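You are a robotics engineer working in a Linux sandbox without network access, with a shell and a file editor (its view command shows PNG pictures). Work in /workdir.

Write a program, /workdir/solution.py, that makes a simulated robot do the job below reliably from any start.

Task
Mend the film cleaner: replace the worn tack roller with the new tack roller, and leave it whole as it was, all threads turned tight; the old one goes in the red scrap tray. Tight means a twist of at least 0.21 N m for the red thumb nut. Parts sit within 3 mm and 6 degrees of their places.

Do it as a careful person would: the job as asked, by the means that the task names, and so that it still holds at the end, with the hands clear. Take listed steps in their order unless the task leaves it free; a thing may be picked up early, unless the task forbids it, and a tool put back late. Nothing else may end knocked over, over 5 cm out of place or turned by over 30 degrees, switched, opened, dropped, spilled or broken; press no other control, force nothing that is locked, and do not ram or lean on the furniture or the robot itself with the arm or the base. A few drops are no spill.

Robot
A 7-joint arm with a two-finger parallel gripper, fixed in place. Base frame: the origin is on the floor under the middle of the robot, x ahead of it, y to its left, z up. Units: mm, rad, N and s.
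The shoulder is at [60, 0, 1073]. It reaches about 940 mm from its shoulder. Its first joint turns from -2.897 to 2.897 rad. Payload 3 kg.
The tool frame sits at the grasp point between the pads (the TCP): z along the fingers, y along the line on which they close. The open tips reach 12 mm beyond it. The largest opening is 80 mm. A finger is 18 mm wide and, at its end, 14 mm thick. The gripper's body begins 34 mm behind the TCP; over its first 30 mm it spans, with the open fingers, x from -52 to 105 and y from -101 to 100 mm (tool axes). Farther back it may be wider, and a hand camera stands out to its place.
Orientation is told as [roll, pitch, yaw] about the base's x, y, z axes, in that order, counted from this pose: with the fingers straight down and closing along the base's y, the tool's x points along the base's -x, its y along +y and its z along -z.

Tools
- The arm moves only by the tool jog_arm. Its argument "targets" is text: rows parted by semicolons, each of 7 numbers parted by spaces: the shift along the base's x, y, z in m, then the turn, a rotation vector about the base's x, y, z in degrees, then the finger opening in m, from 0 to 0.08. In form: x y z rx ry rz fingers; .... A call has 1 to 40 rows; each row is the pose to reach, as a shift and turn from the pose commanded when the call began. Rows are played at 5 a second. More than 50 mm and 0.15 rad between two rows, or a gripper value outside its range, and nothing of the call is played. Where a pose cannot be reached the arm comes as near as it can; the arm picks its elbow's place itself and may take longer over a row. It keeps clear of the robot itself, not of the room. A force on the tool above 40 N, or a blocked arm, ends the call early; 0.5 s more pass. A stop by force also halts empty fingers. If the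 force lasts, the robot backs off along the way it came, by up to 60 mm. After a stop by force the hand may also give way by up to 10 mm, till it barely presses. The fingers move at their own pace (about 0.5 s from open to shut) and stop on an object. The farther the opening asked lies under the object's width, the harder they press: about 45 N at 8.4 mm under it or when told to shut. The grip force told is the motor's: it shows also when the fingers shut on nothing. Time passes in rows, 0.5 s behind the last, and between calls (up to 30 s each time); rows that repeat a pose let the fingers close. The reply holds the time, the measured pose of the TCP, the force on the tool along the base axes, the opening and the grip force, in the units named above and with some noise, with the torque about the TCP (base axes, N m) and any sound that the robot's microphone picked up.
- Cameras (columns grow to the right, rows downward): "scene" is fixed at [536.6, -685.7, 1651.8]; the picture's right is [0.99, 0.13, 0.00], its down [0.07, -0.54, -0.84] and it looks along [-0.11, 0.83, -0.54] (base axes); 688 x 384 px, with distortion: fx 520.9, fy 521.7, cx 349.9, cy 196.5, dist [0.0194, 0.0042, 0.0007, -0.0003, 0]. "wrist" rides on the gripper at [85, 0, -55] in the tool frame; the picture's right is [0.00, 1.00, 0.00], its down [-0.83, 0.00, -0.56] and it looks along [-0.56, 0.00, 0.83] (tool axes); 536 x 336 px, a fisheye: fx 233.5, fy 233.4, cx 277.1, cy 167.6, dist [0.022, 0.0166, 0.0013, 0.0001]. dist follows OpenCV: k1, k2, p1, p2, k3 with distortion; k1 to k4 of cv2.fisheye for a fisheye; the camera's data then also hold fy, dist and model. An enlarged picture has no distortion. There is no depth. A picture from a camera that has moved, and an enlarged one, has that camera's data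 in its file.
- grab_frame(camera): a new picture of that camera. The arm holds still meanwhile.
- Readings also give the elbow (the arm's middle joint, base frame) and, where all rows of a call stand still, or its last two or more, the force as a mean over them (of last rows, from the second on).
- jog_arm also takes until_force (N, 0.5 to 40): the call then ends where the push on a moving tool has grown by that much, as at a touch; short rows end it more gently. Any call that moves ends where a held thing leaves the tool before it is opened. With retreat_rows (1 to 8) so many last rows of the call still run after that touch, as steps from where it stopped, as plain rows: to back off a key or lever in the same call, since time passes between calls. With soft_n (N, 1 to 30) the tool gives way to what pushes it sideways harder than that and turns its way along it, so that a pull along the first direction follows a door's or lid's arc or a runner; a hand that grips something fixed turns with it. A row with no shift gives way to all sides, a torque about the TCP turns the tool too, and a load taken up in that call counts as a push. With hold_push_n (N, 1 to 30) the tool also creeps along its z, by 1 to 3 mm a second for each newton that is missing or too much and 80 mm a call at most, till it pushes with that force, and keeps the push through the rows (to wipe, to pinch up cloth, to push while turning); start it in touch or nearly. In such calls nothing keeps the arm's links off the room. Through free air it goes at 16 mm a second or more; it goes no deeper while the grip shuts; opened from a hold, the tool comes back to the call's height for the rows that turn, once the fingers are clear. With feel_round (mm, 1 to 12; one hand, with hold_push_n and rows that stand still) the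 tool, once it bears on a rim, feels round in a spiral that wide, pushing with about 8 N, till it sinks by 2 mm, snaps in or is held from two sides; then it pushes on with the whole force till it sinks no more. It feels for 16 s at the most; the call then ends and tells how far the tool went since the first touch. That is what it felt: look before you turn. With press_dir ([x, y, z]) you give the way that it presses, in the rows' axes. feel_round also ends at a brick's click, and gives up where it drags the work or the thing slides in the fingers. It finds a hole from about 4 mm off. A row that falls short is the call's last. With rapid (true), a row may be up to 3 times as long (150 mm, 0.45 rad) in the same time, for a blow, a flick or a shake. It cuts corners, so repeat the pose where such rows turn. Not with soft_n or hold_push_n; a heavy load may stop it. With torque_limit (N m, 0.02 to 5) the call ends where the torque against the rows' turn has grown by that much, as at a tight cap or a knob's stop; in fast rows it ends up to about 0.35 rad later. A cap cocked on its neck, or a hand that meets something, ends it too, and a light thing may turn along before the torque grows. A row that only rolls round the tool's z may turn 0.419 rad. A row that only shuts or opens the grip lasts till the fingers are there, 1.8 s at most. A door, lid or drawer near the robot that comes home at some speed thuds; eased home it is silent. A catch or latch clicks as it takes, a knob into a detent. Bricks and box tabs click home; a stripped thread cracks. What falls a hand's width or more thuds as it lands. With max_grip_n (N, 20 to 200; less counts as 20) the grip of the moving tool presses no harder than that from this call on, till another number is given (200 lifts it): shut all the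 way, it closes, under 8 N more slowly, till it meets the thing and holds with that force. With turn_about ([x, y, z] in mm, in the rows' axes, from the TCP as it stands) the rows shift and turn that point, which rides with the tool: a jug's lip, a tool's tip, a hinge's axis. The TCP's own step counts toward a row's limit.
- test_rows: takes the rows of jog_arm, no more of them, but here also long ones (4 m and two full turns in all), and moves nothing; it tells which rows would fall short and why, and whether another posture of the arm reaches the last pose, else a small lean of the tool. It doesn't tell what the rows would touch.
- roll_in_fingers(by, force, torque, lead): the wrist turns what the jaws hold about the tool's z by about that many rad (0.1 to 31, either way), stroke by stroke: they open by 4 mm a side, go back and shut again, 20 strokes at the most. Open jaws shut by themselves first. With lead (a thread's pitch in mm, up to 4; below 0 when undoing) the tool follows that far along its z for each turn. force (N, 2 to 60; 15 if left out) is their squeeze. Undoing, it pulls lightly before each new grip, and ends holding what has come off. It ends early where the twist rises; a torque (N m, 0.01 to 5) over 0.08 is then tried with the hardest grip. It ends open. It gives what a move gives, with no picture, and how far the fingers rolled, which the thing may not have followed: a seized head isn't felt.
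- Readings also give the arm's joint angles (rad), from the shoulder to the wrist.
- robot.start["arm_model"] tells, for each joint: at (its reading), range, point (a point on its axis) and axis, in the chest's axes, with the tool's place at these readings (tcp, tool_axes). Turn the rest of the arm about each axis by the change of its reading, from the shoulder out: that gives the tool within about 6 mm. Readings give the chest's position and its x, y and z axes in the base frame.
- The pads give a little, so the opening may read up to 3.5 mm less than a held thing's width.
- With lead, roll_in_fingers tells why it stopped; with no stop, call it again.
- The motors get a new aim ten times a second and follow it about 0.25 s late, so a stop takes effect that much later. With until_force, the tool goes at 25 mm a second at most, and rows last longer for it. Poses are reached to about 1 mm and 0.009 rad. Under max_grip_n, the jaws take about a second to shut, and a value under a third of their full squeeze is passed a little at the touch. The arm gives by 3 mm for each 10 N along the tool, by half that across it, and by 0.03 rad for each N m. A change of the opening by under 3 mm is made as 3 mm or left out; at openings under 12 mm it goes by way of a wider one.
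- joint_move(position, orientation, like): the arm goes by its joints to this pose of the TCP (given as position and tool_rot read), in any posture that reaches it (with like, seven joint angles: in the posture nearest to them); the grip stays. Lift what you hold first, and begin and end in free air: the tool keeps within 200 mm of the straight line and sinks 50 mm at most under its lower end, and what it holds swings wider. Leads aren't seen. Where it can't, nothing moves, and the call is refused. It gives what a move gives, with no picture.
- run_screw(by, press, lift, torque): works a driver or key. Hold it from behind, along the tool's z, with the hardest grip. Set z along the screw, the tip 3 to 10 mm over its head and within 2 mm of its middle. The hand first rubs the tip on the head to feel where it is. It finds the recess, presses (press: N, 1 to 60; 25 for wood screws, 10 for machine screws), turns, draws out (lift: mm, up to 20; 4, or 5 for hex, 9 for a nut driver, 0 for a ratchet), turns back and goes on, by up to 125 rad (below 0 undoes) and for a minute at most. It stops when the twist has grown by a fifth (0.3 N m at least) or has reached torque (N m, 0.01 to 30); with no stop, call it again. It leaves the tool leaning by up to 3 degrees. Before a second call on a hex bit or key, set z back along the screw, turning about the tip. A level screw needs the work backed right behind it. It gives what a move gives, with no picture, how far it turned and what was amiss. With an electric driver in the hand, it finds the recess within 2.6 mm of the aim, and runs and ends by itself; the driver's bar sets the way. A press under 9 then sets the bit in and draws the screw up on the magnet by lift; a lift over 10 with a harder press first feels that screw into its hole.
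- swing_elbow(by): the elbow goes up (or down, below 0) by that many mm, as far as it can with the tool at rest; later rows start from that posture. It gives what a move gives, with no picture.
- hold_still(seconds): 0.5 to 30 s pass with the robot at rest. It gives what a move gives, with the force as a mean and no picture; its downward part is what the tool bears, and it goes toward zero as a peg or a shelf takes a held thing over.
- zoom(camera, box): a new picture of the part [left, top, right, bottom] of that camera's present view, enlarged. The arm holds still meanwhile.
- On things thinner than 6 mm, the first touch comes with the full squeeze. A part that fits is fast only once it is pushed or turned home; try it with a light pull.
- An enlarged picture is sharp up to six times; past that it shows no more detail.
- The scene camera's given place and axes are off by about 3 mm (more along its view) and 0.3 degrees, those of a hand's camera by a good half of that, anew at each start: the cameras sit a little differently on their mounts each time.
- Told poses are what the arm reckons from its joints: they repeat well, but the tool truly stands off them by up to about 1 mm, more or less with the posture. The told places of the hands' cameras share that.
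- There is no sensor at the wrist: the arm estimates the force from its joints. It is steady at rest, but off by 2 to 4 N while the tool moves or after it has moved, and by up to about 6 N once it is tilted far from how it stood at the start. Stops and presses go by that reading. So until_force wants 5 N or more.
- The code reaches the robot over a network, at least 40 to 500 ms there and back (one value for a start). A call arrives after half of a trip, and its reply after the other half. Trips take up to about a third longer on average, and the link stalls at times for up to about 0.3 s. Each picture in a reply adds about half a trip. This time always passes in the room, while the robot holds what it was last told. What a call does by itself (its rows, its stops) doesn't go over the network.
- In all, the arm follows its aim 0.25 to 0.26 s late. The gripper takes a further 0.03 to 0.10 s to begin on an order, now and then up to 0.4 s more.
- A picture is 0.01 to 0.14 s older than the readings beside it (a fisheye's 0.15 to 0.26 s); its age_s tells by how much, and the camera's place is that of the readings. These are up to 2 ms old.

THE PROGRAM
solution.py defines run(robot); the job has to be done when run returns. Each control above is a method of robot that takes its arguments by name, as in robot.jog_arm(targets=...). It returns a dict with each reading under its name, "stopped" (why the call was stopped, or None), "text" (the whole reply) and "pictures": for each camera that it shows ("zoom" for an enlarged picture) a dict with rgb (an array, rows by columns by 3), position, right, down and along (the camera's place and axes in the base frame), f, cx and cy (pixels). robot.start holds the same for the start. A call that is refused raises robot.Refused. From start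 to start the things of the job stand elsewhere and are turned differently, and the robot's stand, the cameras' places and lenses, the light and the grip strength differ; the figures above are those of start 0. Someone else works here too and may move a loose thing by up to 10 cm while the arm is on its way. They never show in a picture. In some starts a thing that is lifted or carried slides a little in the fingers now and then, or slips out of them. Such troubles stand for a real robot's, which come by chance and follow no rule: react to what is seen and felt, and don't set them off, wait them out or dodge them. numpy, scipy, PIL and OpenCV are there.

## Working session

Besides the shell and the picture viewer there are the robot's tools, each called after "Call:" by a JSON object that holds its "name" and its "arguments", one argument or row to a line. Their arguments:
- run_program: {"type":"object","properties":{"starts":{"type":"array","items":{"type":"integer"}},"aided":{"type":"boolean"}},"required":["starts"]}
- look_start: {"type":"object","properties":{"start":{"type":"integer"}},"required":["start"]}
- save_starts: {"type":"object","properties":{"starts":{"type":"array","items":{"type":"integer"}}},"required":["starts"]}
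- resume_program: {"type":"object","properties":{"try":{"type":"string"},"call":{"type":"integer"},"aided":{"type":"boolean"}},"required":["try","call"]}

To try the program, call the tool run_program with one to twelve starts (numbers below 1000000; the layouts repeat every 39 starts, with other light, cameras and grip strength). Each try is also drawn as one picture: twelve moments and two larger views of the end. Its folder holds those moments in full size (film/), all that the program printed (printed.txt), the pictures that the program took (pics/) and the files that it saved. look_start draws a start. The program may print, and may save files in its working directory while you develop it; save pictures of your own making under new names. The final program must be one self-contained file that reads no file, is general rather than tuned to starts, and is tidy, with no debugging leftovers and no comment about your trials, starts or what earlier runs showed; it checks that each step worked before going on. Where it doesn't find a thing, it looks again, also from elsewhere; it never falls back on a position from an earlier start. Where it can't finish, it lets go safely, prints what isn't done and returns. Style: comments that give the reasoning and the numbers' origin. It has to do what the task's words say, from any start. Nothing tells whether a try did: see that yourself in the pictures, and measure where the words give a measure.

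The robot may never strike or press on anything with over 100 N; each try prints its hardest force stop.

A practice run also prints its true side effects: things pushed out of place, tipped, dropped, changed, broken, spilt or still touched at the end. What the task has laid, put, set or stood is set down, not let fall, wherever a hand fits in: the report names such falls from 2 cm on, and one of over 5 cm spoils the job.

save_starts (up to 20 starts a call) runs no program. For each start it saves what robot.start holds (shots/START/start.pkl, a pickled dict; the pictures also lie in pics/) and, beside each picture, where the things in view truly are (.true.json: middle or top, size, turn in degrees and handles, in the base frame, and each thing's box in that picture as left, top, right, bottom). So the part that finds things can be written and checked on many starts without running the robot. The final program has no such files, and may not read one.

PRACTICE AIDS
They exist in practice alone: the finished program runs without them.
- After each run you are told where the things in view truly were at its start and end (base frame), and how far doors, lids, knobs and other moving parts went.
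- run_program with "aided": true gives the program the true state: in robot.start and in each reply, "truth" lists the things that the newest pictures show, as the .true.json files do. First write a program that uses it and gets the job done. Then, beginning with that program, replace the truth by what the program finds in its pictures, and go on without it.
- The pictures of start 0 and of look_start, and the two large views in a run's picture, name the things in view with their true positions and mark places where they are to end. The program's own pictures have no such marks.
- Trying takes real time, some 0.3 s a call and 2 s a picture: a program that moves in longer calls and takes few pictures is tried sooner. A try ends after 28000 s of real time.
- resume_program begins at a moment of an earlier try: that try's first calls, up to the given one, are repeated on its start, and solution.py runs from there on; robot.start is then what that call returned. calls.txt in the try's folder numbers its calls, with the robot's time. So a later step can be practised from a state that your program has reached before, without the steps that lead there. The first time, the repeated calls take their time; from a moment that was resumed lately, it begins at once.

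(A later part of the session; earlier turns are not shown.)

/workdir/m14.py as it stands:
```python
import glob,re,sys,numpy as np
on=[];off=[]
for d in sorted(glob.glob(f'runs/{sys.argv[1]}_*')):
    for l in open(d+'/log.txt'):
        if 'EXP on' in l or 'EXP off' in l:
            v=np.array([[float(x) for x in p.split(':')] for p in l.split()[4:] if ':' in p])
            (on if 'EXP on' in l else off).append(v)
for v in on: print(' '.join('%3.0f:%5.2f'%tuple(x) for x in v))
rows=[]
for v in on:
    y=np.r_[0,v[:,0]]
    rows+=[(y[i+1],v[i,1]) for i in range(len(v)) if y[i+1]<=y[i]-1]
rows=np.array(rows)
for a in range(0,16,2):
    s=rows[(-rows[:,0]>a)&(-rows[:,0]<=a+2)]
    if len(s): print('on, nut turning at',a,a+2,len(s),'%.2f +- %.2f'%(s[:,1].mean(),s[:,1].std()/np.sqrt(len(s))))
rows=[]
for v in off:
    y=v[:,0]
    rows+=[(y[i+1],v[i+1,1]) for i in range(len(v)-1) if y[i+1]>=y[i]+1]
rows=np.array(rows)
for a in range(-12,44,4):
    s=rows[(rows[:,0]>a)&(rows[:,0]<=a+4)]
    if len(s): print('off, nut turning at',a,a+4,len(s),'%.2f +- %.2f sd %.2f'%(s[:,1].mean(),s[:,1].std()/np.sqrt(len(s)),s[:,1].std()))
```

Call:
{"name": "run_program", "arguments": {
  "starts": [201,202,203,204,205,206,207,208,209,210,211,212],
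  "aided": true
}}

```text
start 201: the program ran to its end; ended at 1680 s after 630 calls; force stops 0; side effects: none; picture: runs/031_start201/film.png
truly, at the start (base frame, mm): new tack roller middle [263.0, 770.0, 758.0], turned -75.0 degrees; white adhesive roll middle [506.0, 527.0, 837.0], turned -45.0 degrees; yellow bridge bar middle [506.0, 527.0, 862.0], turned -45.0 degrees; red thumb nut middle [426.0, 606.0, 877.0], turned -45.0 degrees; red thumb nut middle [585.0, 448.0, 877.0], turned -45.0 degrees; worn tack roller middle [506.0, 527.0, 801.0], turned -45.0 degrees; red scrap tray top [732.0, 343.0, 744.0], turned -45.0 degrees
truly, at the end (base frame, mm): new tack roller middle [505.0, 527.0, 801.0], turned -45.0 degrees; white adhesive roll middle [506.0, 527.0, 837.0], turned -45.0 degrees; yellow bridge bar middle [506.0, 528.0, 862.0], turned -45.0 degrees; red thumb nut middle [426.0, 606.0, 877.0], turned -24.0 degrees; red thumb nut middle [585.0, 448.0, 877.0], turned 16.0 degrees; worn tack roller middle [740.0, 351.0, 762.0], turned 134.0 degrees; red scrap tray top [732.0, 343.0, 744.0], turned -45.0 degrees; red scrap tray middle [732.0, 343.0, 755.0], turned -45.0 degrees; leaflet middle [654.0, 794.0, 873.0], turned -56.0 degrees; test lever middle [834.0, 205.0, 759.0], turned -43.0 degrees; test lever middle [869.0, 169.0, 759.0], turned -47.0 degrees; pack of adhesive rolls middle [990.0, 502.0, 765.0], turned -42.0 degrees
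Done: take off the left thumb nut.
Done: take off the right thumb nut.
Done: take off the bridge bar.
Done: take off the white adhesive roll.
Done: lay the worn tack roller in the tray.
Done: put in the new tack roller.
Done: put in the white adhesive roll.
Done: put in the bridge bar.
Done: tighten the left thumb nut.
Done: tighten the right thumb nut.

start 202: the program ran to its end; ended at 1507 s after 610 calls; force stops 0; side effects: none; picture: runs/031_start202/film.png
truly, at the start (base frame, mm): new tack roller middle [340.0, 808.0, 758.0], turned -167.0 degrees; white adhesive roll middle [541.0, 491.0, 837.0], turned -45.0 degrees; yellow bridge bar middle [541.0, 491.0, 862.0], turned -45.0 degrees; red thumb nut middle [462.0, 571.0, 877.0], turned -45.0 degrees; red thumb nut middle [620.0, 412.0, 877.0], turned -45.0 degrees; worn tack roller middle [541.0, 491.0, 801.0], turned -45.0 degrees; red scrap tray top [767.0, 308.0, 744.0], turned -45.0 degrees
truly, at the end (base frame, mm): new tack roller middle [541.0, 491.0, 801.0], turned 135.0 degrees; white adhesive roll middle [541.0, 491.0, 837.0], turned -45.0 degrees; yellow bridge bar middle [542.0, 492.0, 862.0], turned -45.0 degrees; red thumb nut middle [462.0, 571.0, 877.0], turned -179.0 degrees; red thumb nut middle [620.0, 412.0, 877.0], turned 12.0 degrees; worn tack roller middle [761.0, 302.0, 762.0], turned -45.0 degrees; red scrap tray top [767.0, 308.0, 744.0], turned -45.0 degrees; red scrap tray middle [767.0, 308.0, 755.0], turned -45.0 degrees; leaflet middle [724.0, 725.0, 873.0], turned -34.0 degrees; test lever middle [869.0, 169.0, 759.0], turned -44.0 degrees; pack of adhesive rolls middle [1025.0, 467.0, 765.0], turned -42.0 degrees
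Done: take off the left thumb nut.
Done: take off the right thumb nut.
Done: take off the bridge bar.
Done: take off the white adhesive roll.
Done: lay the worn tack roller in the tray.
Done: put in the new tack roller.
Done: put in the white adhesive roll.
Done: put in the bridge bar.
Done: tighten the left thumb nut.
Done: tighten the right thumb nut.

start 203: the program ran to its end; ended at 1603 s after 640 calls; force stops 0; side effects: none; picture: runs/031_start203/film.png
truly, at the start (base frame, mm): new tack roller middle [293.0, 495.0, 758.0], turned -77.0 degrees; white adhesive roll middle [576.0, 385.0, 837.0], turned -45.0 degrees; yellow bridge bar middle [576.0, 385.0, 862.0], turned -45.0 degrees; red thumb nut middle [497.0, 465.0, 877.0], turned -45.0 degrees; red thumb nut middle [655.0, 306.0, 877.0], turned -45.0 degrees; worn tack roller middle [576.0, 385.0, 801.0], turned -45.0 degrees; red scrap tray top [803.0, 202.0, 744.0], turned -45.0 degrees
truly, at the end (base frame, mm): new tack roller middle [577.0, 385.0, 801.0], turned -45.0 degrees; white adhesive roll middle [577.0, 385.0, 837.0], turned -45.0 degrees; yellow bridge bar middle [576.0, 385.0, 862.0], turned -45.0 degrees; red thumb nut middle [497.0, 465.0, 877.0], turned -7.0 degrees; red thumb nut middle [655.0, 306.0, 877.0], turned 33.0 degrees; worn tack roller middle [797.0, 195.0, 762.0], turned -45.0 degrees; red scrap tray top [803.0, 202.0, 744.0], turned -45.0 degrees; red scrap tray middle [803.0, 202.0, 755.0], turned -45.0 degrees; leaflet middle [710.0, 612.0, 873.0], turned -56.0 degrees; test lever middle [905.0, 63.0, 759.0], turned -44.0 degrees; test lever middle [940.0, 28.0, 759.0], turned -47.0 degrees; pack of adhesive rolls middle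 [1061.0, 361.0, 765.0], turned -42.0 degrees
Done: take off the left thumb nut.
Done: take off the right thumb nut.
Done: take off the bridge bar.
Done: take off the white adhesive roll.
Done: lay the worn tack roller in the tray.
Done: put in the new tack roller.
Done: put in the white adhesive roll.
Done: put in the bridge bar.
Done: tighten the left thumb nut.
Done: tighten the right thumb nut.

start 204: the program ran to its end; ended at 1791 s after 671 calls; force stops 0; side effects: none; picture: runs/031_start204/film.png
truly, at the start (base frame, mm): new tack roller middle [369.0, 769.0, 758.0], turned -156.0 degrees; white adhesive roll middle [506.0, 456.0, 837.0], turned -45.0 degrees; yellow bridge bar middle [506.0, 456.0, 862.0], turned -45.0 degrees; red thumb nut middle [426.0, 535.0, 877.0], turned -45.0 degrees; red thumb nut middle [585.0, 377.0, 877.0], turned -45.0 degrees; worn tack roller middle [506.0, 456.0, 801.0], turned -45.0 degrees; red scrap tray top [732.0, 272.0, 744.0], turned -45.0 degrees
truly, at the end (base frame, mm): new tack roller middle [506.0, 456.0, 801.0], turned 135.0 degrees; white adhesive roll middle [506.0, 456.0, 837.0], turned -45.0 degrees; yellow bridge bar middle [505.0, 456.0, 862.0], turned -45.0 degrees; red thumb nut middle [426.0, 535.0, 877.0], turned -178.0 degrees; red thumb nut middle [585.0, 377.0, 877.0], turned 12.0 degrees; worn tack roller middle [733.0, 272.0, 762.0], turned 128.0 degrees; red scrap tray top [732.0, 272.0, 744.0], turned -45.0 degrees; red scrap tray middle [732.0, 272.0, 755.0], turned -45.0 degrees; leaflet middle [673.0, 608.0, 873.0], turned -39.0 degrees; test lever middle [834.0, 134.0, 759.0], turned -43.0 degrees; test lever middle [869.0, 98.0, 759.0], turned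 -47.0 degrees; pack of adhesive rolls middle [990.0, 431.0, 765.0], turned -42.0 degrees
Done: take off the left thumb nut.
Done: take off the right thumb nut.
Trying again: the bridge bar is not in the fingers.
Done: take off the bridge bar.
Trying again: the white adhesive roll is not in the fingers.
Done: take off the white adhesive roll.
Done: lay the worn tack roller in the tray.
Done: put in the new tack roller.
Done: put in the white adhesive roll.
Done: put in the bridge bar.
Done: tighten the left thumb nut.
Done: tighten the right thumb nut.

start 205: the program ran to its end; ended at 1542 s after 604 calls; force stops 0; side effects: none; picture: runs/031_start205/film.png
truly, at the start (base frame, mm): new tack roller middle [322.0, 656.0, 758.0], turned -116.0 degrees; white adhesive roll middle [506.0, 527.0, 837.0], turned -45.0 degrees; yellow bridge bar middle [506.0, 527.0, 862.0], turned -45.0 degrees; red thumb nut middle [426.0, 606.0, 877.0], turned -45.0 degrees; red thumb nut middle [585.0, 448.0, 877.0], turned -45.0 degrees; worn tack roller middle [506.0, 527.0, 801.0], turned -45.0 degrees; red scrap tray top [732.0, 343.0, 744.0], turned -45.0 degrees
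truly, at the end (base frame, mm): new tack roller middle [505.0, 527.0, 801.0], turned -45.0 degrees; white adhesive roll middle [505.0, 527.0, 837.0], turned -45.0 degrees; yellow bridge bar middle [506.0, 528.0, 862.0], turned -45.0 degrees; red thumb nut middle [585.0, 448.0, 877.0], turned 17.0 degrees; worn tack roller middle [733.0, 343.0, 762.0], turned 135.0 degrees; red scrap tray top [732.0, 343.0, 744.0], turned -45.0 degrees; red scrap tray middle [732.0, 343.0, 755.0], turned -45.0 degrees; leaflet middle [685.0, 758.0, 873.0], turned -47.0 degrees; test lever middle [834.0, 205.0, 759.0], turned -44.0 degrees; test lever middle [869.0, 169.0, 759.0], turned -47.0 degrees; pack of adhesive rolls middle [990.0, 502.0, 765.0], turned -42.0 degrees
Done: take off the left thumb nut.
Done: take off the right thumb nut.
Done: take off the bridge bar.
Done: take off the white adhesive roll.
Done: lay the worn tack roller in the tray.
Done: put in the new tack roller.
Done: put in the white adhesive roll.
Done: put in the bridge bar.
Done: tighten the left thumb nut.
Done: tighten the right thumb nut.

start 206: the program ran to its end; ended at 1633 s after 672 calls; force stops 0; side effects: none; picture: runs/031_start206/film.png
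truly, at the start (base frame, mm): new tack roller middle [287.0, 669.0, 758.0], turned 163.0 degrees; white adhesive roll middle [541.0, 562.0, 837.0], turned -45.0 degrees; yellow bridge bar middle [541.0, 562.0, 862.0], turned -45.0 degrees; red thumb nut middle [462.0, 641.0, 877.0], turned -45.0 degrees; red thumb nut middle [620.0, 483.0, 877.0], turned -45.0 degrees; worn tack roller middle [541.0, 562.0, 801.0], turned -45.0 degrees; red scrap tray top [767.0, 378.0, 744.0], turned -45.0 degrees
truly, at the end (base frame, mm): new tack roller middle [541.0, 562.0, 801.0], turned 135.0 degrees; white adhesive roll middle [541.0, 562.0, 837.0], turned -45.0 degrees; yellow bridge bar middle [540.0, 562.0, 862.0], turned -45.0 degrees; red thumb nut middle [462.0, 641.0, 877.0], turned 35.0 degrees; red thumb nut middle [620.0, 483.0, 877.0], turned 77.0 degrees; worn tack roller middle [762.0, 372.0, 762.0], turned -45.0 degrees; red scrap tray top [768.0, 379.0, 744.0], turned -45.0 degrees; red scrap tray middle [768.0, 379.0, 755.0], turned -45.0 degrees; leaflet middle [731.0, 780.0, 873.0], turned -54.0 degrees; test lever middle [869.0, 240.0, 759.0], turned -43.0 degrees; pack of adhesive rolls middle [1025.0, 537.0, 765.0], turned -42.0 degrees
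Done: take off the left thumb nut.
Trying again: the right thumb nut is not in the fingers.
Done: take off the right thumb nut.
Done: take off the bridge bar.
Trying again: the white adhesive roll is not in the fingers.
Done: take off the white adhesive roll.
Done: lay the worn tack roller in the tray.
Done: put in the new tack roller.
Done: put in the white adhesive roll.
Done: put in the bridge bar.
Done: tighten the left thumb nut.
Done: tighten the right thumb nut.

start 207: the program ran to its end; ended at 1247 s after 661 calls; force stops 0; side effects: none; picture: runs/031_start207/film.png
truly, at the start (base frame, mm): new tack roller middle [268.0, 789.0, 758.0], turned 10.0 degrees; white adhesive roll middle [435.0, 527.0, 837.0], turned -45.0 degrees; yellow bridge bar middle [435.0, 527.0, 862.0], turned -45.0 degrees; red thumb nut middle [356.0, 606.0, 877.0], turned -45.0 degrees; red thumb nut middle [514.0, 448.0, 877.0], turned -45.0 degrees; worn tack roller middle [435.0, 527.0, 801.0], turned -45.0 degrees; red scrap tray top [661.0, 343.0, 744.0], turned -45.0 degrees
truly, at the end (base frame, mm): new tack roller middle [435.0, 526.0, 801.0], turned -45.0 degrees; white adhesive roll middle [435.0, 527.0, 837.0], turned -45.0 degrees; yellow bridge bar middle [308.0, 400.0, 746.0], turned -45.0 degrees; red thumb nut middle [223.0, 655.0, 749.0], turned -25.0 degrees; red thumb nut middle [498.0, 294.0, 749.0], turned 0.0 degrees; worn tack roller middle [661.0, 342.0, 762.0], turned 128.0 degrees; red scrap tray top [662.0, 343.0, 744.0], turned -45.0 degrees; red scrap tray middle [662.0, 343.0, 755.0], turned -45.0 degrees; leaflet middle [722.0, 720.0, 873.0], turned -45.0 degrees; test lever middle [763.0, 205.0, 759.0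], turned -44.0 degrees; pack of adhesive rolls middle [919.0, 502.0, 765.0], turned -42.0 degrees
Done: take off the left thumb nut.
Done: take off the right thumb nut.
Done: take off the bridge bar.
Done: take off the white adhesive roll.
Done: lay the worn tack roller in the tray.
Done: put in the new tack roller.
Done: put in the white adhesive roll.
Trying again: the hand has no room at the bridge bar.
Trying again: the hand has no room at the bridge bar.
Trying again: the hand has no room at the bridge bar.
Trying again: the hand has no room at the bridge bar.
Trying again: the hand has no room at the bridge bar.
Trying again: the hand has no room at the bridge bar.
Trying again: the hand has no room at the bridge bar.
Trying again: the hand has no room at the bridge bar.
Stopped: the bridge bar could not be brought to its place. Not done: put in the bridge bar; tighten the left thumb nut; tighten the right thumb nut.

start 208: the program ran to its end; ended at 1625 s after 679 calls; force stops 0; side effects: none; picture: runs/031_start208/film.png
truly, at the start (base frame, mm): new tack roller middle [177.0, 604.0, 758.0], turned -40.0 degrees; white adhesive roll middle [470.0, 491.0, 837.0], turned -45.0 degrees; yellow bridge bar middle [470.0, 491.0, 862.0], turned -45.0 degrees; red thumb nut middle [391.0, 571.0, 877.0], turned -45.0 degrees; red thumb nut middle [549.0, 412.0, 877.0], turned -45.0 degrees; worn tack roller middle [470.0, 491.0, 801.0], turned -45.0 degrees; red scrap tray top [697.0, 308.0, 744.0], turned -45.0 degrees
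truly, at the end (base frame, mm): new tack roller middle [470.0, 492.0, 801.0], turned -45.0 degrees; white adhesive roll middle [470.0, 492.0, 837.0], turned -45.0 degrees; yellow bridge bar middle [470.0, 493.0, 862.0], turned -45.0 degrees; red thumb nut middle [391.0, 571.0, 877.0], turned 6.0 degrees; red thumb nut middle [549.0, 412.0, 877.0], turned 46.0 degrees; worn tack roller middle [699.0, 307.0, 762.0], turned 135.0 degrees; red scrap tray top [697.0, 308.0, 744.0], turned -45.0 degrees; red scrap tray middle [697.0, 308.0, 755.0], turned -45.0 degrees; leaflet middle [568.0, 749.0, 873.0], turned -45.0 degrees; test lever middle [799.0, 169.0, 759.0], turned -43.0 degrees; test lever middle [834.0, 134.0, 759.0], turned -47.0 degrees; pack of adhesive rolls middle [955.0, 467.0, 765.0], turned -42.0 degrees
Done: take off the left thumb nut.
Done: take off the right thumb nut.
Done: take off the bridge bar.
Done: take off the white adhesive roll.
Done: lay the worn tack roller in the tray.
Done: put in the new tack roller.
Done: put in the white adhesive roll.
Done: put in the bridge bar.
Done: tighten the left thumb nut.
Done: tighten the right thumb nut.

start 209: the program ran to its end; ended at 1140 s after 671 calls; force stops 0; side effects: none; picture: runs/031_start209/film.png
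truly, at the start (base frame, mm): new tack roller middle [270.0, 793.0, 758.0], turned -106.0 degrees; white adhesive roll middle [470.0, 491.0, 837.0], turned -45.0 degrees; yellow bridge bar middle [470.0, 491.0, 862.0], turned -45.0 degrees; red thumb nut middle [391.0, 571.0, 877.0], turned -45.0 degrees; red thumb nut middle [549.0, 412.0, 877.0], turned -45.0 degrees; worn tack roller middle [470.0, 491.0, 801.0], turned -45.0 degrees; red scrap tray top [697.0, 308.0, 744.0], turned -45.0 degrees
truly, at the end (base frame, mm): new tack roller middle [471.0, 492.0, 801.0], turned 135.0 degrees; white adhesive roll middle [471.0, 491.0, 837.0], turned -45.0 degrees; yellow bridge bar middle [343.0, 430.0, 746.0], turned -42.0 degrees; red thumb nut middle [269.0, 608.0, 749.0], turned -13.0 degrees; red thumb nut middle [523.0, 269.0, 749.0], turned 0.0 degrees; worn tack roller middle [690.0, 301.0, 762.0], turned 135.0 degrees; red scrap tray top [697.0, 308.0, 744.0], turned -45.0 degrees; red scrap tray middle [697.0, 308.0, 755.0], turned -45.0 degrees; leaflet middle [586.0, 776.0, 873.0], turned -47.0 degrees; test lever middle [799.0, 169.0, 759.0], turned -44.0 degrees; pack of adhesive rolls middle [955.0, 467.0, 765.0], turned -42.0 degrees
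Done: take off the left thumb nut.
Done: take off the right thumb nut.
Done: take off the bridge bar.
Done: take off the white adhesive roll.
Done: lay the worn tack roller in the tray.
Done: put in the new tack roller.
Done: put in the white adhesive roll.
Trying again: the hand has no room at the bridge bar.
Trying again: the hand has no room at the bridge bar.
Trying again: the hand has no room at the bridge bar.
Trying again: the hand has no room at the bridge bar.
Trying again: the hand has no room at the bridge bar.
Trying again: the hand has no room at the bridge bar.
Trying again: the hand has no room at the bridge bar.
Trying again: the hand has no room at the bridge bar.
Stopped: the bridge bar could not be brought to its place. Not done: put in the bridge bar; tighten the left thumb nut; tighten the right thumb nut.

start 210: the program ran to its end; ended at 1634 s after 604 calls; force stops 0; side effects: none; picture: runs/031_start210/film.png
truly, at the start (base frame, mm): new tack roller middle [316.0, 687.0, 758.0], turned 91.0 degrees; white adhesive roll middle [506.0, 527.0, 837.0], turned -45.0 degrees; yellow bridge bar middle [506.0, 527.0, 862.0], turned -45.0 degrees; red thumb nut middle [426.0, 606.0, 877.0], turned -45.0 degrees; red thumb nut middle [585.0, 448.0, 877.0], turned -45.0 degrees; worn tack roller middle [506.0, 527.0, 801.0], turned -45.0 degrees; red scrap tray top [732.0, 343.0, 744.0], turned -45.0 degrees
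truly, at the end (base frame, mm): new tack roller middle [505.0, 527.0, 801.0], turned 135.0 degrees; white adhesive roll middle [506.0, 527.0, 837.0], turned -45.0 degrees; yellow bridge bar middle [506.0, 527.0, 862.0], turned -45.0 degrees; red thumb nut middle [426.0, 606.0, 877.0], turned 5.0 degrees; red thumb nut middle [585.0, 448.0, 877.0], turned 16.0 degrees; worn tack roller middle [726.0, 337.0, 762.0], turned -45.0 degrees; red scrap tray top [732.0, 343.0, 744.0], turned -45.0 degrees; red scrap tray middle [732.0, 343.0, 755.0], turned -45.0 degrees; leaflet middle [706.0, 716.0, 873.0], turned -30.0 degrees; test lever middle [834.0, 205.0, 759.0], turned -44.0 degrees; test lever middle [869.0, 169.0, 759.0], turned -47.0 degrees; pack of adhesive rolls middle [990.0, 502.0, 765.0], turned -42.0 degrees
Done: take off the left thumb nut.
Done: take off the right thumb nut.
Done: take off the bridge bar.
Done: take off the white adhesive roll.
Done: lay the worn tack roller in the tray.
Done: put in the new tack roller.
Done: put in the white adhesive roll.
Done: put in the bridge bar.
Done: tighten the left thumb nut.
Done: tighten the right thumb nut.

start 211: the program ran to its end; ended at 1476 s after 602 calls; force stops 0; side effects: none; picture: runs/031_start211/film.png
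truly, at the start (base frame, mm): new tack roller middle [29.0, 661.0, 758.0], turned 3.0 degrees; white adhesive roll middle [329.0, 562.0, 837.0], turned -45.0 degrees; yellow bridge bar middle [329.0, 562.0, 862.0], turned -45.0 degrees; red thumb nut middle [250.0, 641.0, 877.0], turned -45.0 degrees; red thumb nut middle [408.0, 483.0, 877.0], turned -45.0 degrees; worn tack roller middle [329.0, 562.0, 801.0], turned -45.0 degrees; red scrap tray top [555.0, 378.0, 744.0], turned -45.0 degrees; red scrap tray middle [555.0, 378.0, 755.0], turned -45.0 degrees; test lever middle [657.0, 240.0, 759.0], turned -44.0 degrees; test lever middle [692.0, 205.0, 759.0], turned -47.0 degrees
truly, at the end (base frame, mm): new tack roller middle [329.0, 562.0, 801.0], turned -45.0 degrees; white adhesive roll middle [328.0, 562.0, 837.0], turned -45.0 degrees; yellow bridge bar middle [329.0, 563.0, 862.0], turned -45.0 degrees; red thumb nut middle [250.0, 641.0, 877.0], turned -10.0 degrees; red thumb nut middle [408.0, 483.0, 877.0], turned -149.0 degrees; worn tack roller middle [555.0, 378.0, 762.0], turned -52.0 degrees; red scrap tray top [555.0, 378.0, 744.0], turned -45.0 degrees; red scrap tray middle [555.0, 378.0, 755.0], turned -45.0 degrees; leaflet middle [537.0, 686.0, 873.0], turned -44.0 degrees; test lever middle [657.0, 240.0, 759.0], turned -44.0 degrees; test lever middle [692.0, 205.0, 759.0], turned -47.0 degrees; pack of adhesive rolls middle [813.0, 537.0, 765.0], turned -42.0 degrees
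Done: take off the left thumb nut.
Done: take off the right thumb nut.
Done: take off the bridge bar.
Done: take off the white adhesive roll.
Done: lay the worn tack roller in the tray.
Done: put in the new tack roller.
Done: put in the white adhesive roll.
Done: put in the bridge bar.
Done: tighten the left thumb nut.
Done: tighten the right thumb nut.

start 212: the program ran to its end; ended at 3139 s after 1523 calls; force stops 0; side effects: none; picture: runs/031_start212/film.png
truly, at the start (base frame, mm): new tack roller middle [456.0, 666.0, 758.0], turned -29.0 degrees; white adhesive roll middle [541.0, 421.0, 837.0], turned -45.0 degrees; yellow bridge bar middle [541.0, 421.0, 862.0], turned -45.0 degrees; red thumb nut middle [462.0, 500.0, 877.0], turned -45.0 degrees; red thumb nut middle [620.0, 342.0, 877.0], turned -45.0 degrees; worn tack roller middle [541.0, 421.0, 801.0], turned -45.0 degrees; red scrap tray top [767.0, 237.0, 744.0], turned -45.0 degrees
truly, at the end (base frame, mm): new tack roller middle [542.0, 421.0, 801.0], turned -45.0 degrees; white adhesive roll middle [540.0, 421.0, 837.0], turned -45.0 degrees; yellow bridge bar middle [541.0, 421.0, 862.0], turned -45.0 degrees; red thumb nut middle [462.0, 500.0, 877.0], turned -2.0 degrees; red thumb nut middle [620.0, 342.0, 877.0], turned 38.0 degrees; worn tack roller middle [768.0, 236.0, 762.0], turned 142.0 degrees; red scrap tray top [768.0, 237.0, 744.0], turned -45.0 degrees; red scrap tray middle [768.0, 237.0, 755.0], turned -45.0 degrees; leaflet middle [675.0, 698.0, 873.0], turned -44.0 degrees; test lever middle [869.0, 98.0, 759.0], turned -44.0 degrees; test lever middle [905.0, 63.0, 759.0], turned -47.0 degrees; pack of adhesive rolls middle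 [1025.0, 396.0, 765.0], turned -42.0 degrees
Done: take off the left thumb nut.
Done: take off the right thumb nut.
Done: take off the bridge bar.
Done: take off the white adhesive roll.
Done: lay the worn tack roller in the tray.
Trying again: the new tack roller is not in the fingers.
Trying again: the new tack roller does not go in.
Trying again: the new tack roller does not go in.
Trying again: the new tack roller does not go in.
Trying again: the new tack roller does not go in.
Done: put in the new tack roller.
Done: put in the white adhesive roll.
Done: put in the bridge bar.
Done: tighten the left thumb nut.
Done: tighten the right thumb nut.
```

```bash
cd /workdir; grep -h "EASE\|crack\|torque_limit" runs/031_*/log.txt | cut -c1-130 | grep -v "^.*> jog" | awk '{printf "%s ", $4}'; echo; grep -h "torque_limit" runs/031_*/log.txt | wc -l; grep -l crack runs/031_*/log.txt; rm -rf /tmp/keep; mkdir /tmp/keep; sed -i 's/^for v in on: print.*/print([ (int(v[4,0]) if np.isfinite(v[4,0]) else None, int(v[-1,0]) if np.isfinite(v[-1,0]) else None) for v in on])/; s/^for d in sorted(glob.glob(f.runs\/{sys.argv\[1\]}_\*.)):/for d in [d for d in sorted(glob.glob(f"runs\/{sys.argv[1]}_*")) if d[-3:] not in ("207","209")]:/' m14.py; python m14.py 031; for s in 207 209; do echo == $s; grep -n "bridge bar" runs/031_start$s/log.txt | head -14 | cut -c1-200; done
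```

```text
-1.0 -8.0 -9.0 0.0 -16.0 -14.0 0.0 -3.0 -1.0 -6.0 0.0 0.0 -2.0 0.0 -8.0 -5.0 -8.0 0.0 -5.0 -2.0 
15
[(0, -15), (-1, -6), (-3, -13), (-3, -8), (-3, -16), (-2, -7), (-6, -15), (0, -5), (0, -13), (-1, -5), (-1, -17), (0, -5), (0, -15), (-1, -6), (0, -11), (0, -6), (-8, -12), (0, -7), (-10, -22), (-3, -7)]
on, nut turning at 0 2 31 0.41 +- 0.04
on, nut turning at 2 4 35 0.37 +- 0.03
on, nut turning at 4 6 31 0.44 +- 0.03
on, nut turning at 6 8 17 0.44 +- 0.04
on, nut turning at 8 10 16 0.48 +- 0.04
on, nut turning at 10 12 17 0.40 +- 0.05
on, nut turning at 12 14 12 0.41 +- 0.05
on, nut turning at 14 16 9 0.54 +- 0.08
off, nut turning at -12 -8 21 -0.32 +- 0.04 sd 0.18
off, nut turning at -8 -4 39 -0.24 +- 0.03 sd 0.21
off, nut turning at -4 0 47 -0.39 +- 0.02 sd 0.17
off, nut turning at 0 4 42 -0.27 +- 0.03 sd 0.22
off, nut turning at 4 8 40 -0.21 +- 0.03 sd 0.19
off, nut turning at 8 12 39 -0.18 +- 0.03 sd 0.20
off, nut turning at 12 16 36 -0.11 +- 0.02 sd 0.14
off, nut turning at 16 20 36 -0.05 +- 0.03 sd 0.16
off, nut turning at 20 24 37 -0.07 +- 0.02 sd 0.13
off, nut turning at 24 28 36 -0.01 +- 0.02 sd 0.12
off, nut turning at 28 32 37 0.00 +- 0.02 sd 0.12
off, nut turning at 32 36 35 0.01 +- 0.02 sd 0.09
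off, nut turning at 36 40 27 -0.02 +- 0.01 sd 0.07
off, nut turning at 40 44 22 -0.03 +- 0.02 sd 0.11
== 207
36:  543.3 #86 ===== bridge bar
37:  543.3 #86 lift_out bridge bar
40:  566.7 #100  close_on bridge bar 39.6 32.1 (29.8 -0.3 130.2|r0.2 p0.2 y0.1)
42:  572.4 #103 park bridge bar
48:  592.6 #113  spot bridge bar True (1.2 -179.1 5.2|r0.0 p0.0 y-0.4) (1.0, 1.0) n 1 ['T(-0 -180 6 y0 t0)']
136:  937.7 #256 ===== bridge bar
137:  937.7 #256 pick bridge bar (86.3 -658.9 -731.6|r0.0 p0.0 y45.0)
138:  937.7 #256   !! plan_pick the hand has no room at the bridge bar
139:  937.7 #256  !! pick the hand has no room at the bridge bar
141:  940.7 #257 pick bridge bar (86.3 -658.9 -731.6|r0.0 p0.0 y45.0)
142:  940.7 #257   !! plan_pick the hand has no room at the bridge bar
143:  940.7 #257  !! pick the hand has no room at the bridge bar
145:  940.7 #257 pick bridge bar (86.3 -658.9 -731.6|r0.0 p0.0 y45.0)
146:  940.7 #257   !! plan_pick the hand has no room at the bridge bar
== 209
36:  525.2 #84 ===== bridge bar
37:  525.2 #84 lift_out bridge bar
40:  544.8 #97  close_on bridge bar 39.8 40.7 (29.8 -0.2 130.4|r0.0 p-0.3 y-0.1)
42:  550.1 #100 park bridge bar
48:  568.6 #110  spot bridge bar True (-15.4 -179.5 6.4|r0.0 p0.0 y0.1) (1.0, 0.9) n 1 ['T(-16 -180 6 y-0 t0)']
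136:  899.9 #255 ===== bridge bar
137:  899.9 #255 pick bridge bar (35.9 -658.5 -731.8|r0.0 p0.0 y45.0)
140:  907.0 #258  spot bridge bar True (-15.0 -179.5 5.9|r0.0 p0.0 y0.1) (1.0, 1.0) n 2 ['T(-16 -180 6 y-0 t0)']
145:  915.2 #264  spot bridge bar True (-46.6 -133.1 5.4|r0.0 p0.0 y3.4) (1.0, 0.85) n 3 ['T(-47 -133 6 y3 t0)']
146:  915.2 #264   !! plan_pick the hand has no room at the bridge bar
147:  915.2 #264  !! pick the hand has no room at the bridge bar
149:  917.5 #265 pick bridge bar (35.9 -658.5 -731.8|r0.0 p0.0 y45.0)
150:  917.5 #265   !! plan_pick the hand has no room at the bridge bar
151:  917.5 #265  !! pick the hand has no room at the bridge bar
```

```bash
cd /workdir; awk '/===== new/{f=1} f' runs/031_start212/log.txt | grep -v "route\|settle" | head -60 | cut -c1-230
```

```text
  666.6 #149 ===== new tack roller
  666.6 #149 pick new tack roller (-82.5 -677.7 -739.8|r0.0 p-13.0 y44.9)
  666.6 #149  plan_pick (-229.2 114.4 17.7|r0.0 p-13.0 y16.5) 55.5
  679.4 #153  spot new tack roller True (-233.2 114.0 18.4|r0.0 p0.0 y16.4) (0.79, 0.92) n 41 ['T(-232 114 18 y16 t0)']
  679.4 #153  plan_pick (-230.3 114.8 18.4|r0.0 p-13.0 y16.4) 55.5
  693.8 #159  close_on new tack roller 33.7 37.7 (-229.2 114.1 18.7|r0.3 p-13.0 y16.4)
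  695.7 #160 put_in new tack roller
  695.7 #160  line_up new tack roller (0.0 0.0 136.5|r0.0 p0.0 y-0.0)
  695.7 #161   > jog_arm {} stopped in row 9: the held thing left the tool ['heard: thud'] [0.4, -0.1, -1.5] 0.0  z 924.3 j3,7 [0.419, -1.34]  698.3
  698.3 #161   !! line_up the new tack roller is not in the fingers
  698.3 #161  !! put_in the new tack roller is not in the fingers
  698.3 #161 get_clear
  699.7 #162 recover new tack roller
  702.5 #165  spot new tack roller True (-231.9 115.5 17.7|r0.0 p0.0 y16.2) (0.82, 0.91) n 2 ['T(-231 115 18 y16 t0)']
  702.5 #165 pick new tack roller (-82.5 -677.7 -739.8|r0.0 p-13.0 y44.9)
  702.5 #165  plan_pick (-229.0 116.3 17.7|r0.0 p-13.0 y16.2) 55.5
  706.0 #168  spot new tack roller True (-232.2 115.5 18.5|r0.0 p0.0 y16.2) (0.83, 0.94) n 3 ['T(-231 115 18 y16 t0)']
  706.0 #168  plan_pick (-229.3 116.4 18.5|r0.0 p-13.0 y16.2) 55.5
  717.9 #175  close_on new tack roller 33.7 37.9 (-228.5 115.9 19.5|r-0.2 p-12.9 y15.9)
  719.8 #176 put_in new tack roller
  719.8 #176  line_up new tack roller (0.0 0.0 136.5|r0.0 p0.0 y-0.0)
  726.5 #179   inspect (0.3 -0.0 154.2|r0.1 p-0.6 y0.2) (0.93, 0.96) n 2 hold [ 2.6 -0.  -1.2] tool (2.9 -0.0 153.0|r-0.1 p-12.9 y0.2) ['T(1 0 154 y-0 t4)']
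  745.3 #192   inspect (-0.9 -0.7 129.2|r-0.0 p1.2 y-0.0) (0.93, 0.93) n 1 hold [ 3.  -0.  -1.6] tool (2.0 -0.7 127.5|r-0.2 p-12.4 y0.0) ['T(0 -0 128 y-0 t4)']
  753.2 #195   inspect (-0.3 -1.1 121.1|r-0.2 p1.4 y0.1) (0.93, 0.93) n 1 hold [ 3.  -0.  -2.2] tool (2.6 -1.1 118.8|r-0.4 p-12.4 y0.2) ['T(1 -1 120 y-0 t6)']
  753.2 #196   > jog_arm {'until_force': 18} stopped in row 23: FORCE [] [0.0, -1.6, -0.3] 33.3  z 858.4 j3,7 [0.33, -1.222]  758.7
  759.9 #198   inspect (-0.3 -1.0 120.9|r-0.3 p1.4 y0.0) (0.95, 0.95) n 1 hold [ 3.  -0.  -2.2] tool (2.7 -1.0 118.6|r-0.6 p-12.4 y0.2) ['T(1 -1 120 y-0 t6)']
  759.9 #198  slide_in False
  764.0 #199  line_up new tack roller (0.7 0.0 136.5|r0.0 p0.0 y-0.0)
  766.9 #202   inspect (1.0 -0.7 152.8|r-0.1 p-1.0 y0.1) (0.95, 0.96) n 1 hold [ 2.7 -0.  -2.2] tool (3.7 -0.7 150.6|r-0.3 p-13.8 y0.2) ['T(2 -0 152 y-0 t6)']
  776.3 #206   inspect (0.4 -0.2 129.9|r0.4 p1.1 y0.1) (0.93, 0.93) n 1 hold [ 3.  -0.  -2.2] tool (3.4 -0.2 127.6|r0.2 p-12.7 y0.0) ['T(2 -0 129 y-0 t7)']
  776.3 #207   > jog_arm {'until_force': 18} stopped in row 23: FORCE [] [-2.6, -3.2, 0.2] 33.7  z 866.4 j3,7 [0.335, -1.215]  781.8
  783.0 #209   inspect (0.4 -0.8 128.7|r0.9 p0.8 y0.2) (0.98, 0.98) n 1 hold [ 2.9 -0.  -2. ] tool (3.3 -0.7 126.6|r0.7 p-12.7 y0.0) ['T(2 -0 128 y-0 t7)']
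  783.0 #209  slide_in False
  786.3 #210  line_up new tack roller (-0.7 0.0 136.5|r0.0 p0.0 y-0.0)
  789.2 #213   inspect (-0.8 0.1 152.8|r0.0 p-1.0 y0.2) (0.95, 0.97) n 1 hold [ 2.6 -0.  -2. ] tool (1.9 0.1 150.8|r-0.2 p-13.7 y0.2) ['T(-0 0 152 y-0 t7)']
  803.8 #222   inspect (-1.4 -0.2 129.5|r0.1 p0.9 y0.0) (0.95, 0.95) n 1 hold [ 2.9 -0.  -2. ] tool (1.5 -0.2 127.4|r-0.1 p-12.7 y0.0) ['T(-0 0 129 y-0 t7)']
  803.8 #223   > jog_arm {'until_force': 18} stopped in row 22: FORCE [] [-1.9, -1.4, 1.0] 33.7  z 866.2 j3,7 [0.34, -1.211]  809.1
  810.3 #225   inspect (-1.8 -0.9 128.6|r0.4 p0.9 y0.1) (0.98, 0.98) n 1 hold [ 3.  -0.  -2.1] tool (1.2 -0.9 126.4|r0.2 p-12.7 y0.0) ['T(-0 -1 128 y-0 t7)']
  810.3 #225  slide_in False
  813.6 #226  line_up new tack roller (0.0 0.7 136.5|r0.0 p0.0 y-0.0)
  816.5 #229   inspect (-0.1 1.1 152.5|r-0.2 p-0.6 y0.1) (1.0, 1.0) n 1 hold [ 2.7 -0.  -2.3] tool (2.6 1.1 150.3|r-0.4 p-13.5 y0.2) ['T(0 1 152 y-0 t7)']
  836.5 #243   inspect (0.1 0.4 130.1|r0.3 p1.2 y-0.2) (0.95, 0.95) n 1 hold [ 3.  -0.  -2.1] tool (3.0 0.4 127.9|r0.1 p-12.6 y-0.2) ['T(1 0 129 y-0 t7)']
  836.5 #244   > jog_arm {'until_force': 18} stopped in row 22: FORCE [] [-3.1, -2.4, -0.4] 33.7  z 867.2 j3,7 [0.344, -1.211]  841.9
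  843.0 #246   inspect (-0.6 -0.1 129.6|r0.5 p1.1 y-0.1) (0.95, 0.95) n 1 hold [ 3.  -0.  -2.1] tool (2.4 -0.1 127.4|r0.3 p-12.6 y-0.2) ['T(0 -0 129 y-0 t8)']
  843.0 #246  slide_in False
  846.4 #247  line_up new tack roller (0.0 -0.7 136.5|r0.0 p0.0 y-0.0)
  849.3 #250   inspect (-0.2 -0.6 152.9|r-0.1 p-0.6 y-0.1) (1.0, 1.0) n 1 hold [ 2.7 -0.  -2.5] tool (2.6 -0.6 150.5|r-0.3 p-13.6 y-0.1) ['T(0 -0 152 y-0 t7)']
  866.1 #261   inspect (-1.1 -1.3 128.4|r0.2 p1.3 y-0.1) (0.98, 0.98) n 1 hold [ 3.  -0.  -2.3] tool (1.9 -1.3 126.0|r0.0 p-12.6 y-0.1) ['T(-0 -1 127 y-0 t8)']
  874.0 #264   inspect (-1.1 -1.5 122.6|r-0.1 p1.3 y-0.1) (0.95, 0.95) n 1 hold [ 3.1 -0.  -2.3] tool (1.9 -1.5 120.2|r-0.3 p-12.5 y-0.1) ['T(-0 -1 122 y-0 t7)']
  874.0 #265   > jog_arm {'until_force': 18} stopped in row 23: FORCE [] [-3.6, -3.9, 1.3] 33.7  z 859.7 j3,7 [0.347, -1.211]  879.6
  880.7 #267   inspect (-1.1 -1.4 122.2|r-0.3 p1.2 y-0.1) (1.0, 1.0) n 1 hold [ 3.  -0.  -2.3] tool (1.9 -1.4 119.9|r-0.5 p-12.5 y0.0) ['T(-0 -1 121 y-0 t7)']
  880.7 #267  slide_in False
  884.9 #268  line_up new tack roller (1.4 0.0 136.5|r0.0 p0.0 y-0.0)
  887.8 #271   inspect (0.9 -0.5 152.0|r-0.3 p-0.8 y-0.1) (0.9, 0.96) n 1 hold [ 2.7 -0.  -2.2] tool (3.6 -0.5 149.8|r-0.5 p-13.6 y0.0) ['T(2 -0 151 y-0 t7)']
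  902.5 #280   inspect (1.3 0.1 129.6|r-0.0 p1.1 y-0.1) (0.98, 0.98) n 1 hold [ 2.9 -0.  -2.2] tool (4.2 0.0 127.4|r-0.2 p-12.6 y-0.1) ['T(2 0 129 y-0 t7)']
  902.5 #281   > jog_arm {'until_force': 18} stopped in row 25: FORCE [] [-2.8, -2.7, 2.6] 33.7  z 867.5 j3,7 [0.353, -1.211]  908.4
  909.6 #283   inspect (0.2 0.2 129.9|r0.6 p1.0 y0.0) (0.95, 0.95) n 1 hold [ 3.  -0.  -2.1] tool (3.1 0.3 127.7|r0.4 p-12.6 y-0.1) ['T(1 0 129 y-0 t8)']
  909.6 #283  slide_in False
  913.0 #284  line_up new tack roller (-1.4 0.0 136.5|r0.0 p0.0 y-0.0)
  916.0 #287   inspect (-0.9 -0.5 152.4|r-0.1 p-0.5 y-0.0) (0.94, 0.96) n 1 hold [ 2.7 -0.  -2.4] tool (1.8 -0.5 150.0|r-0.3 p-13.4 y0.0) ['T(0 -0 152 y-0 t8)']
```

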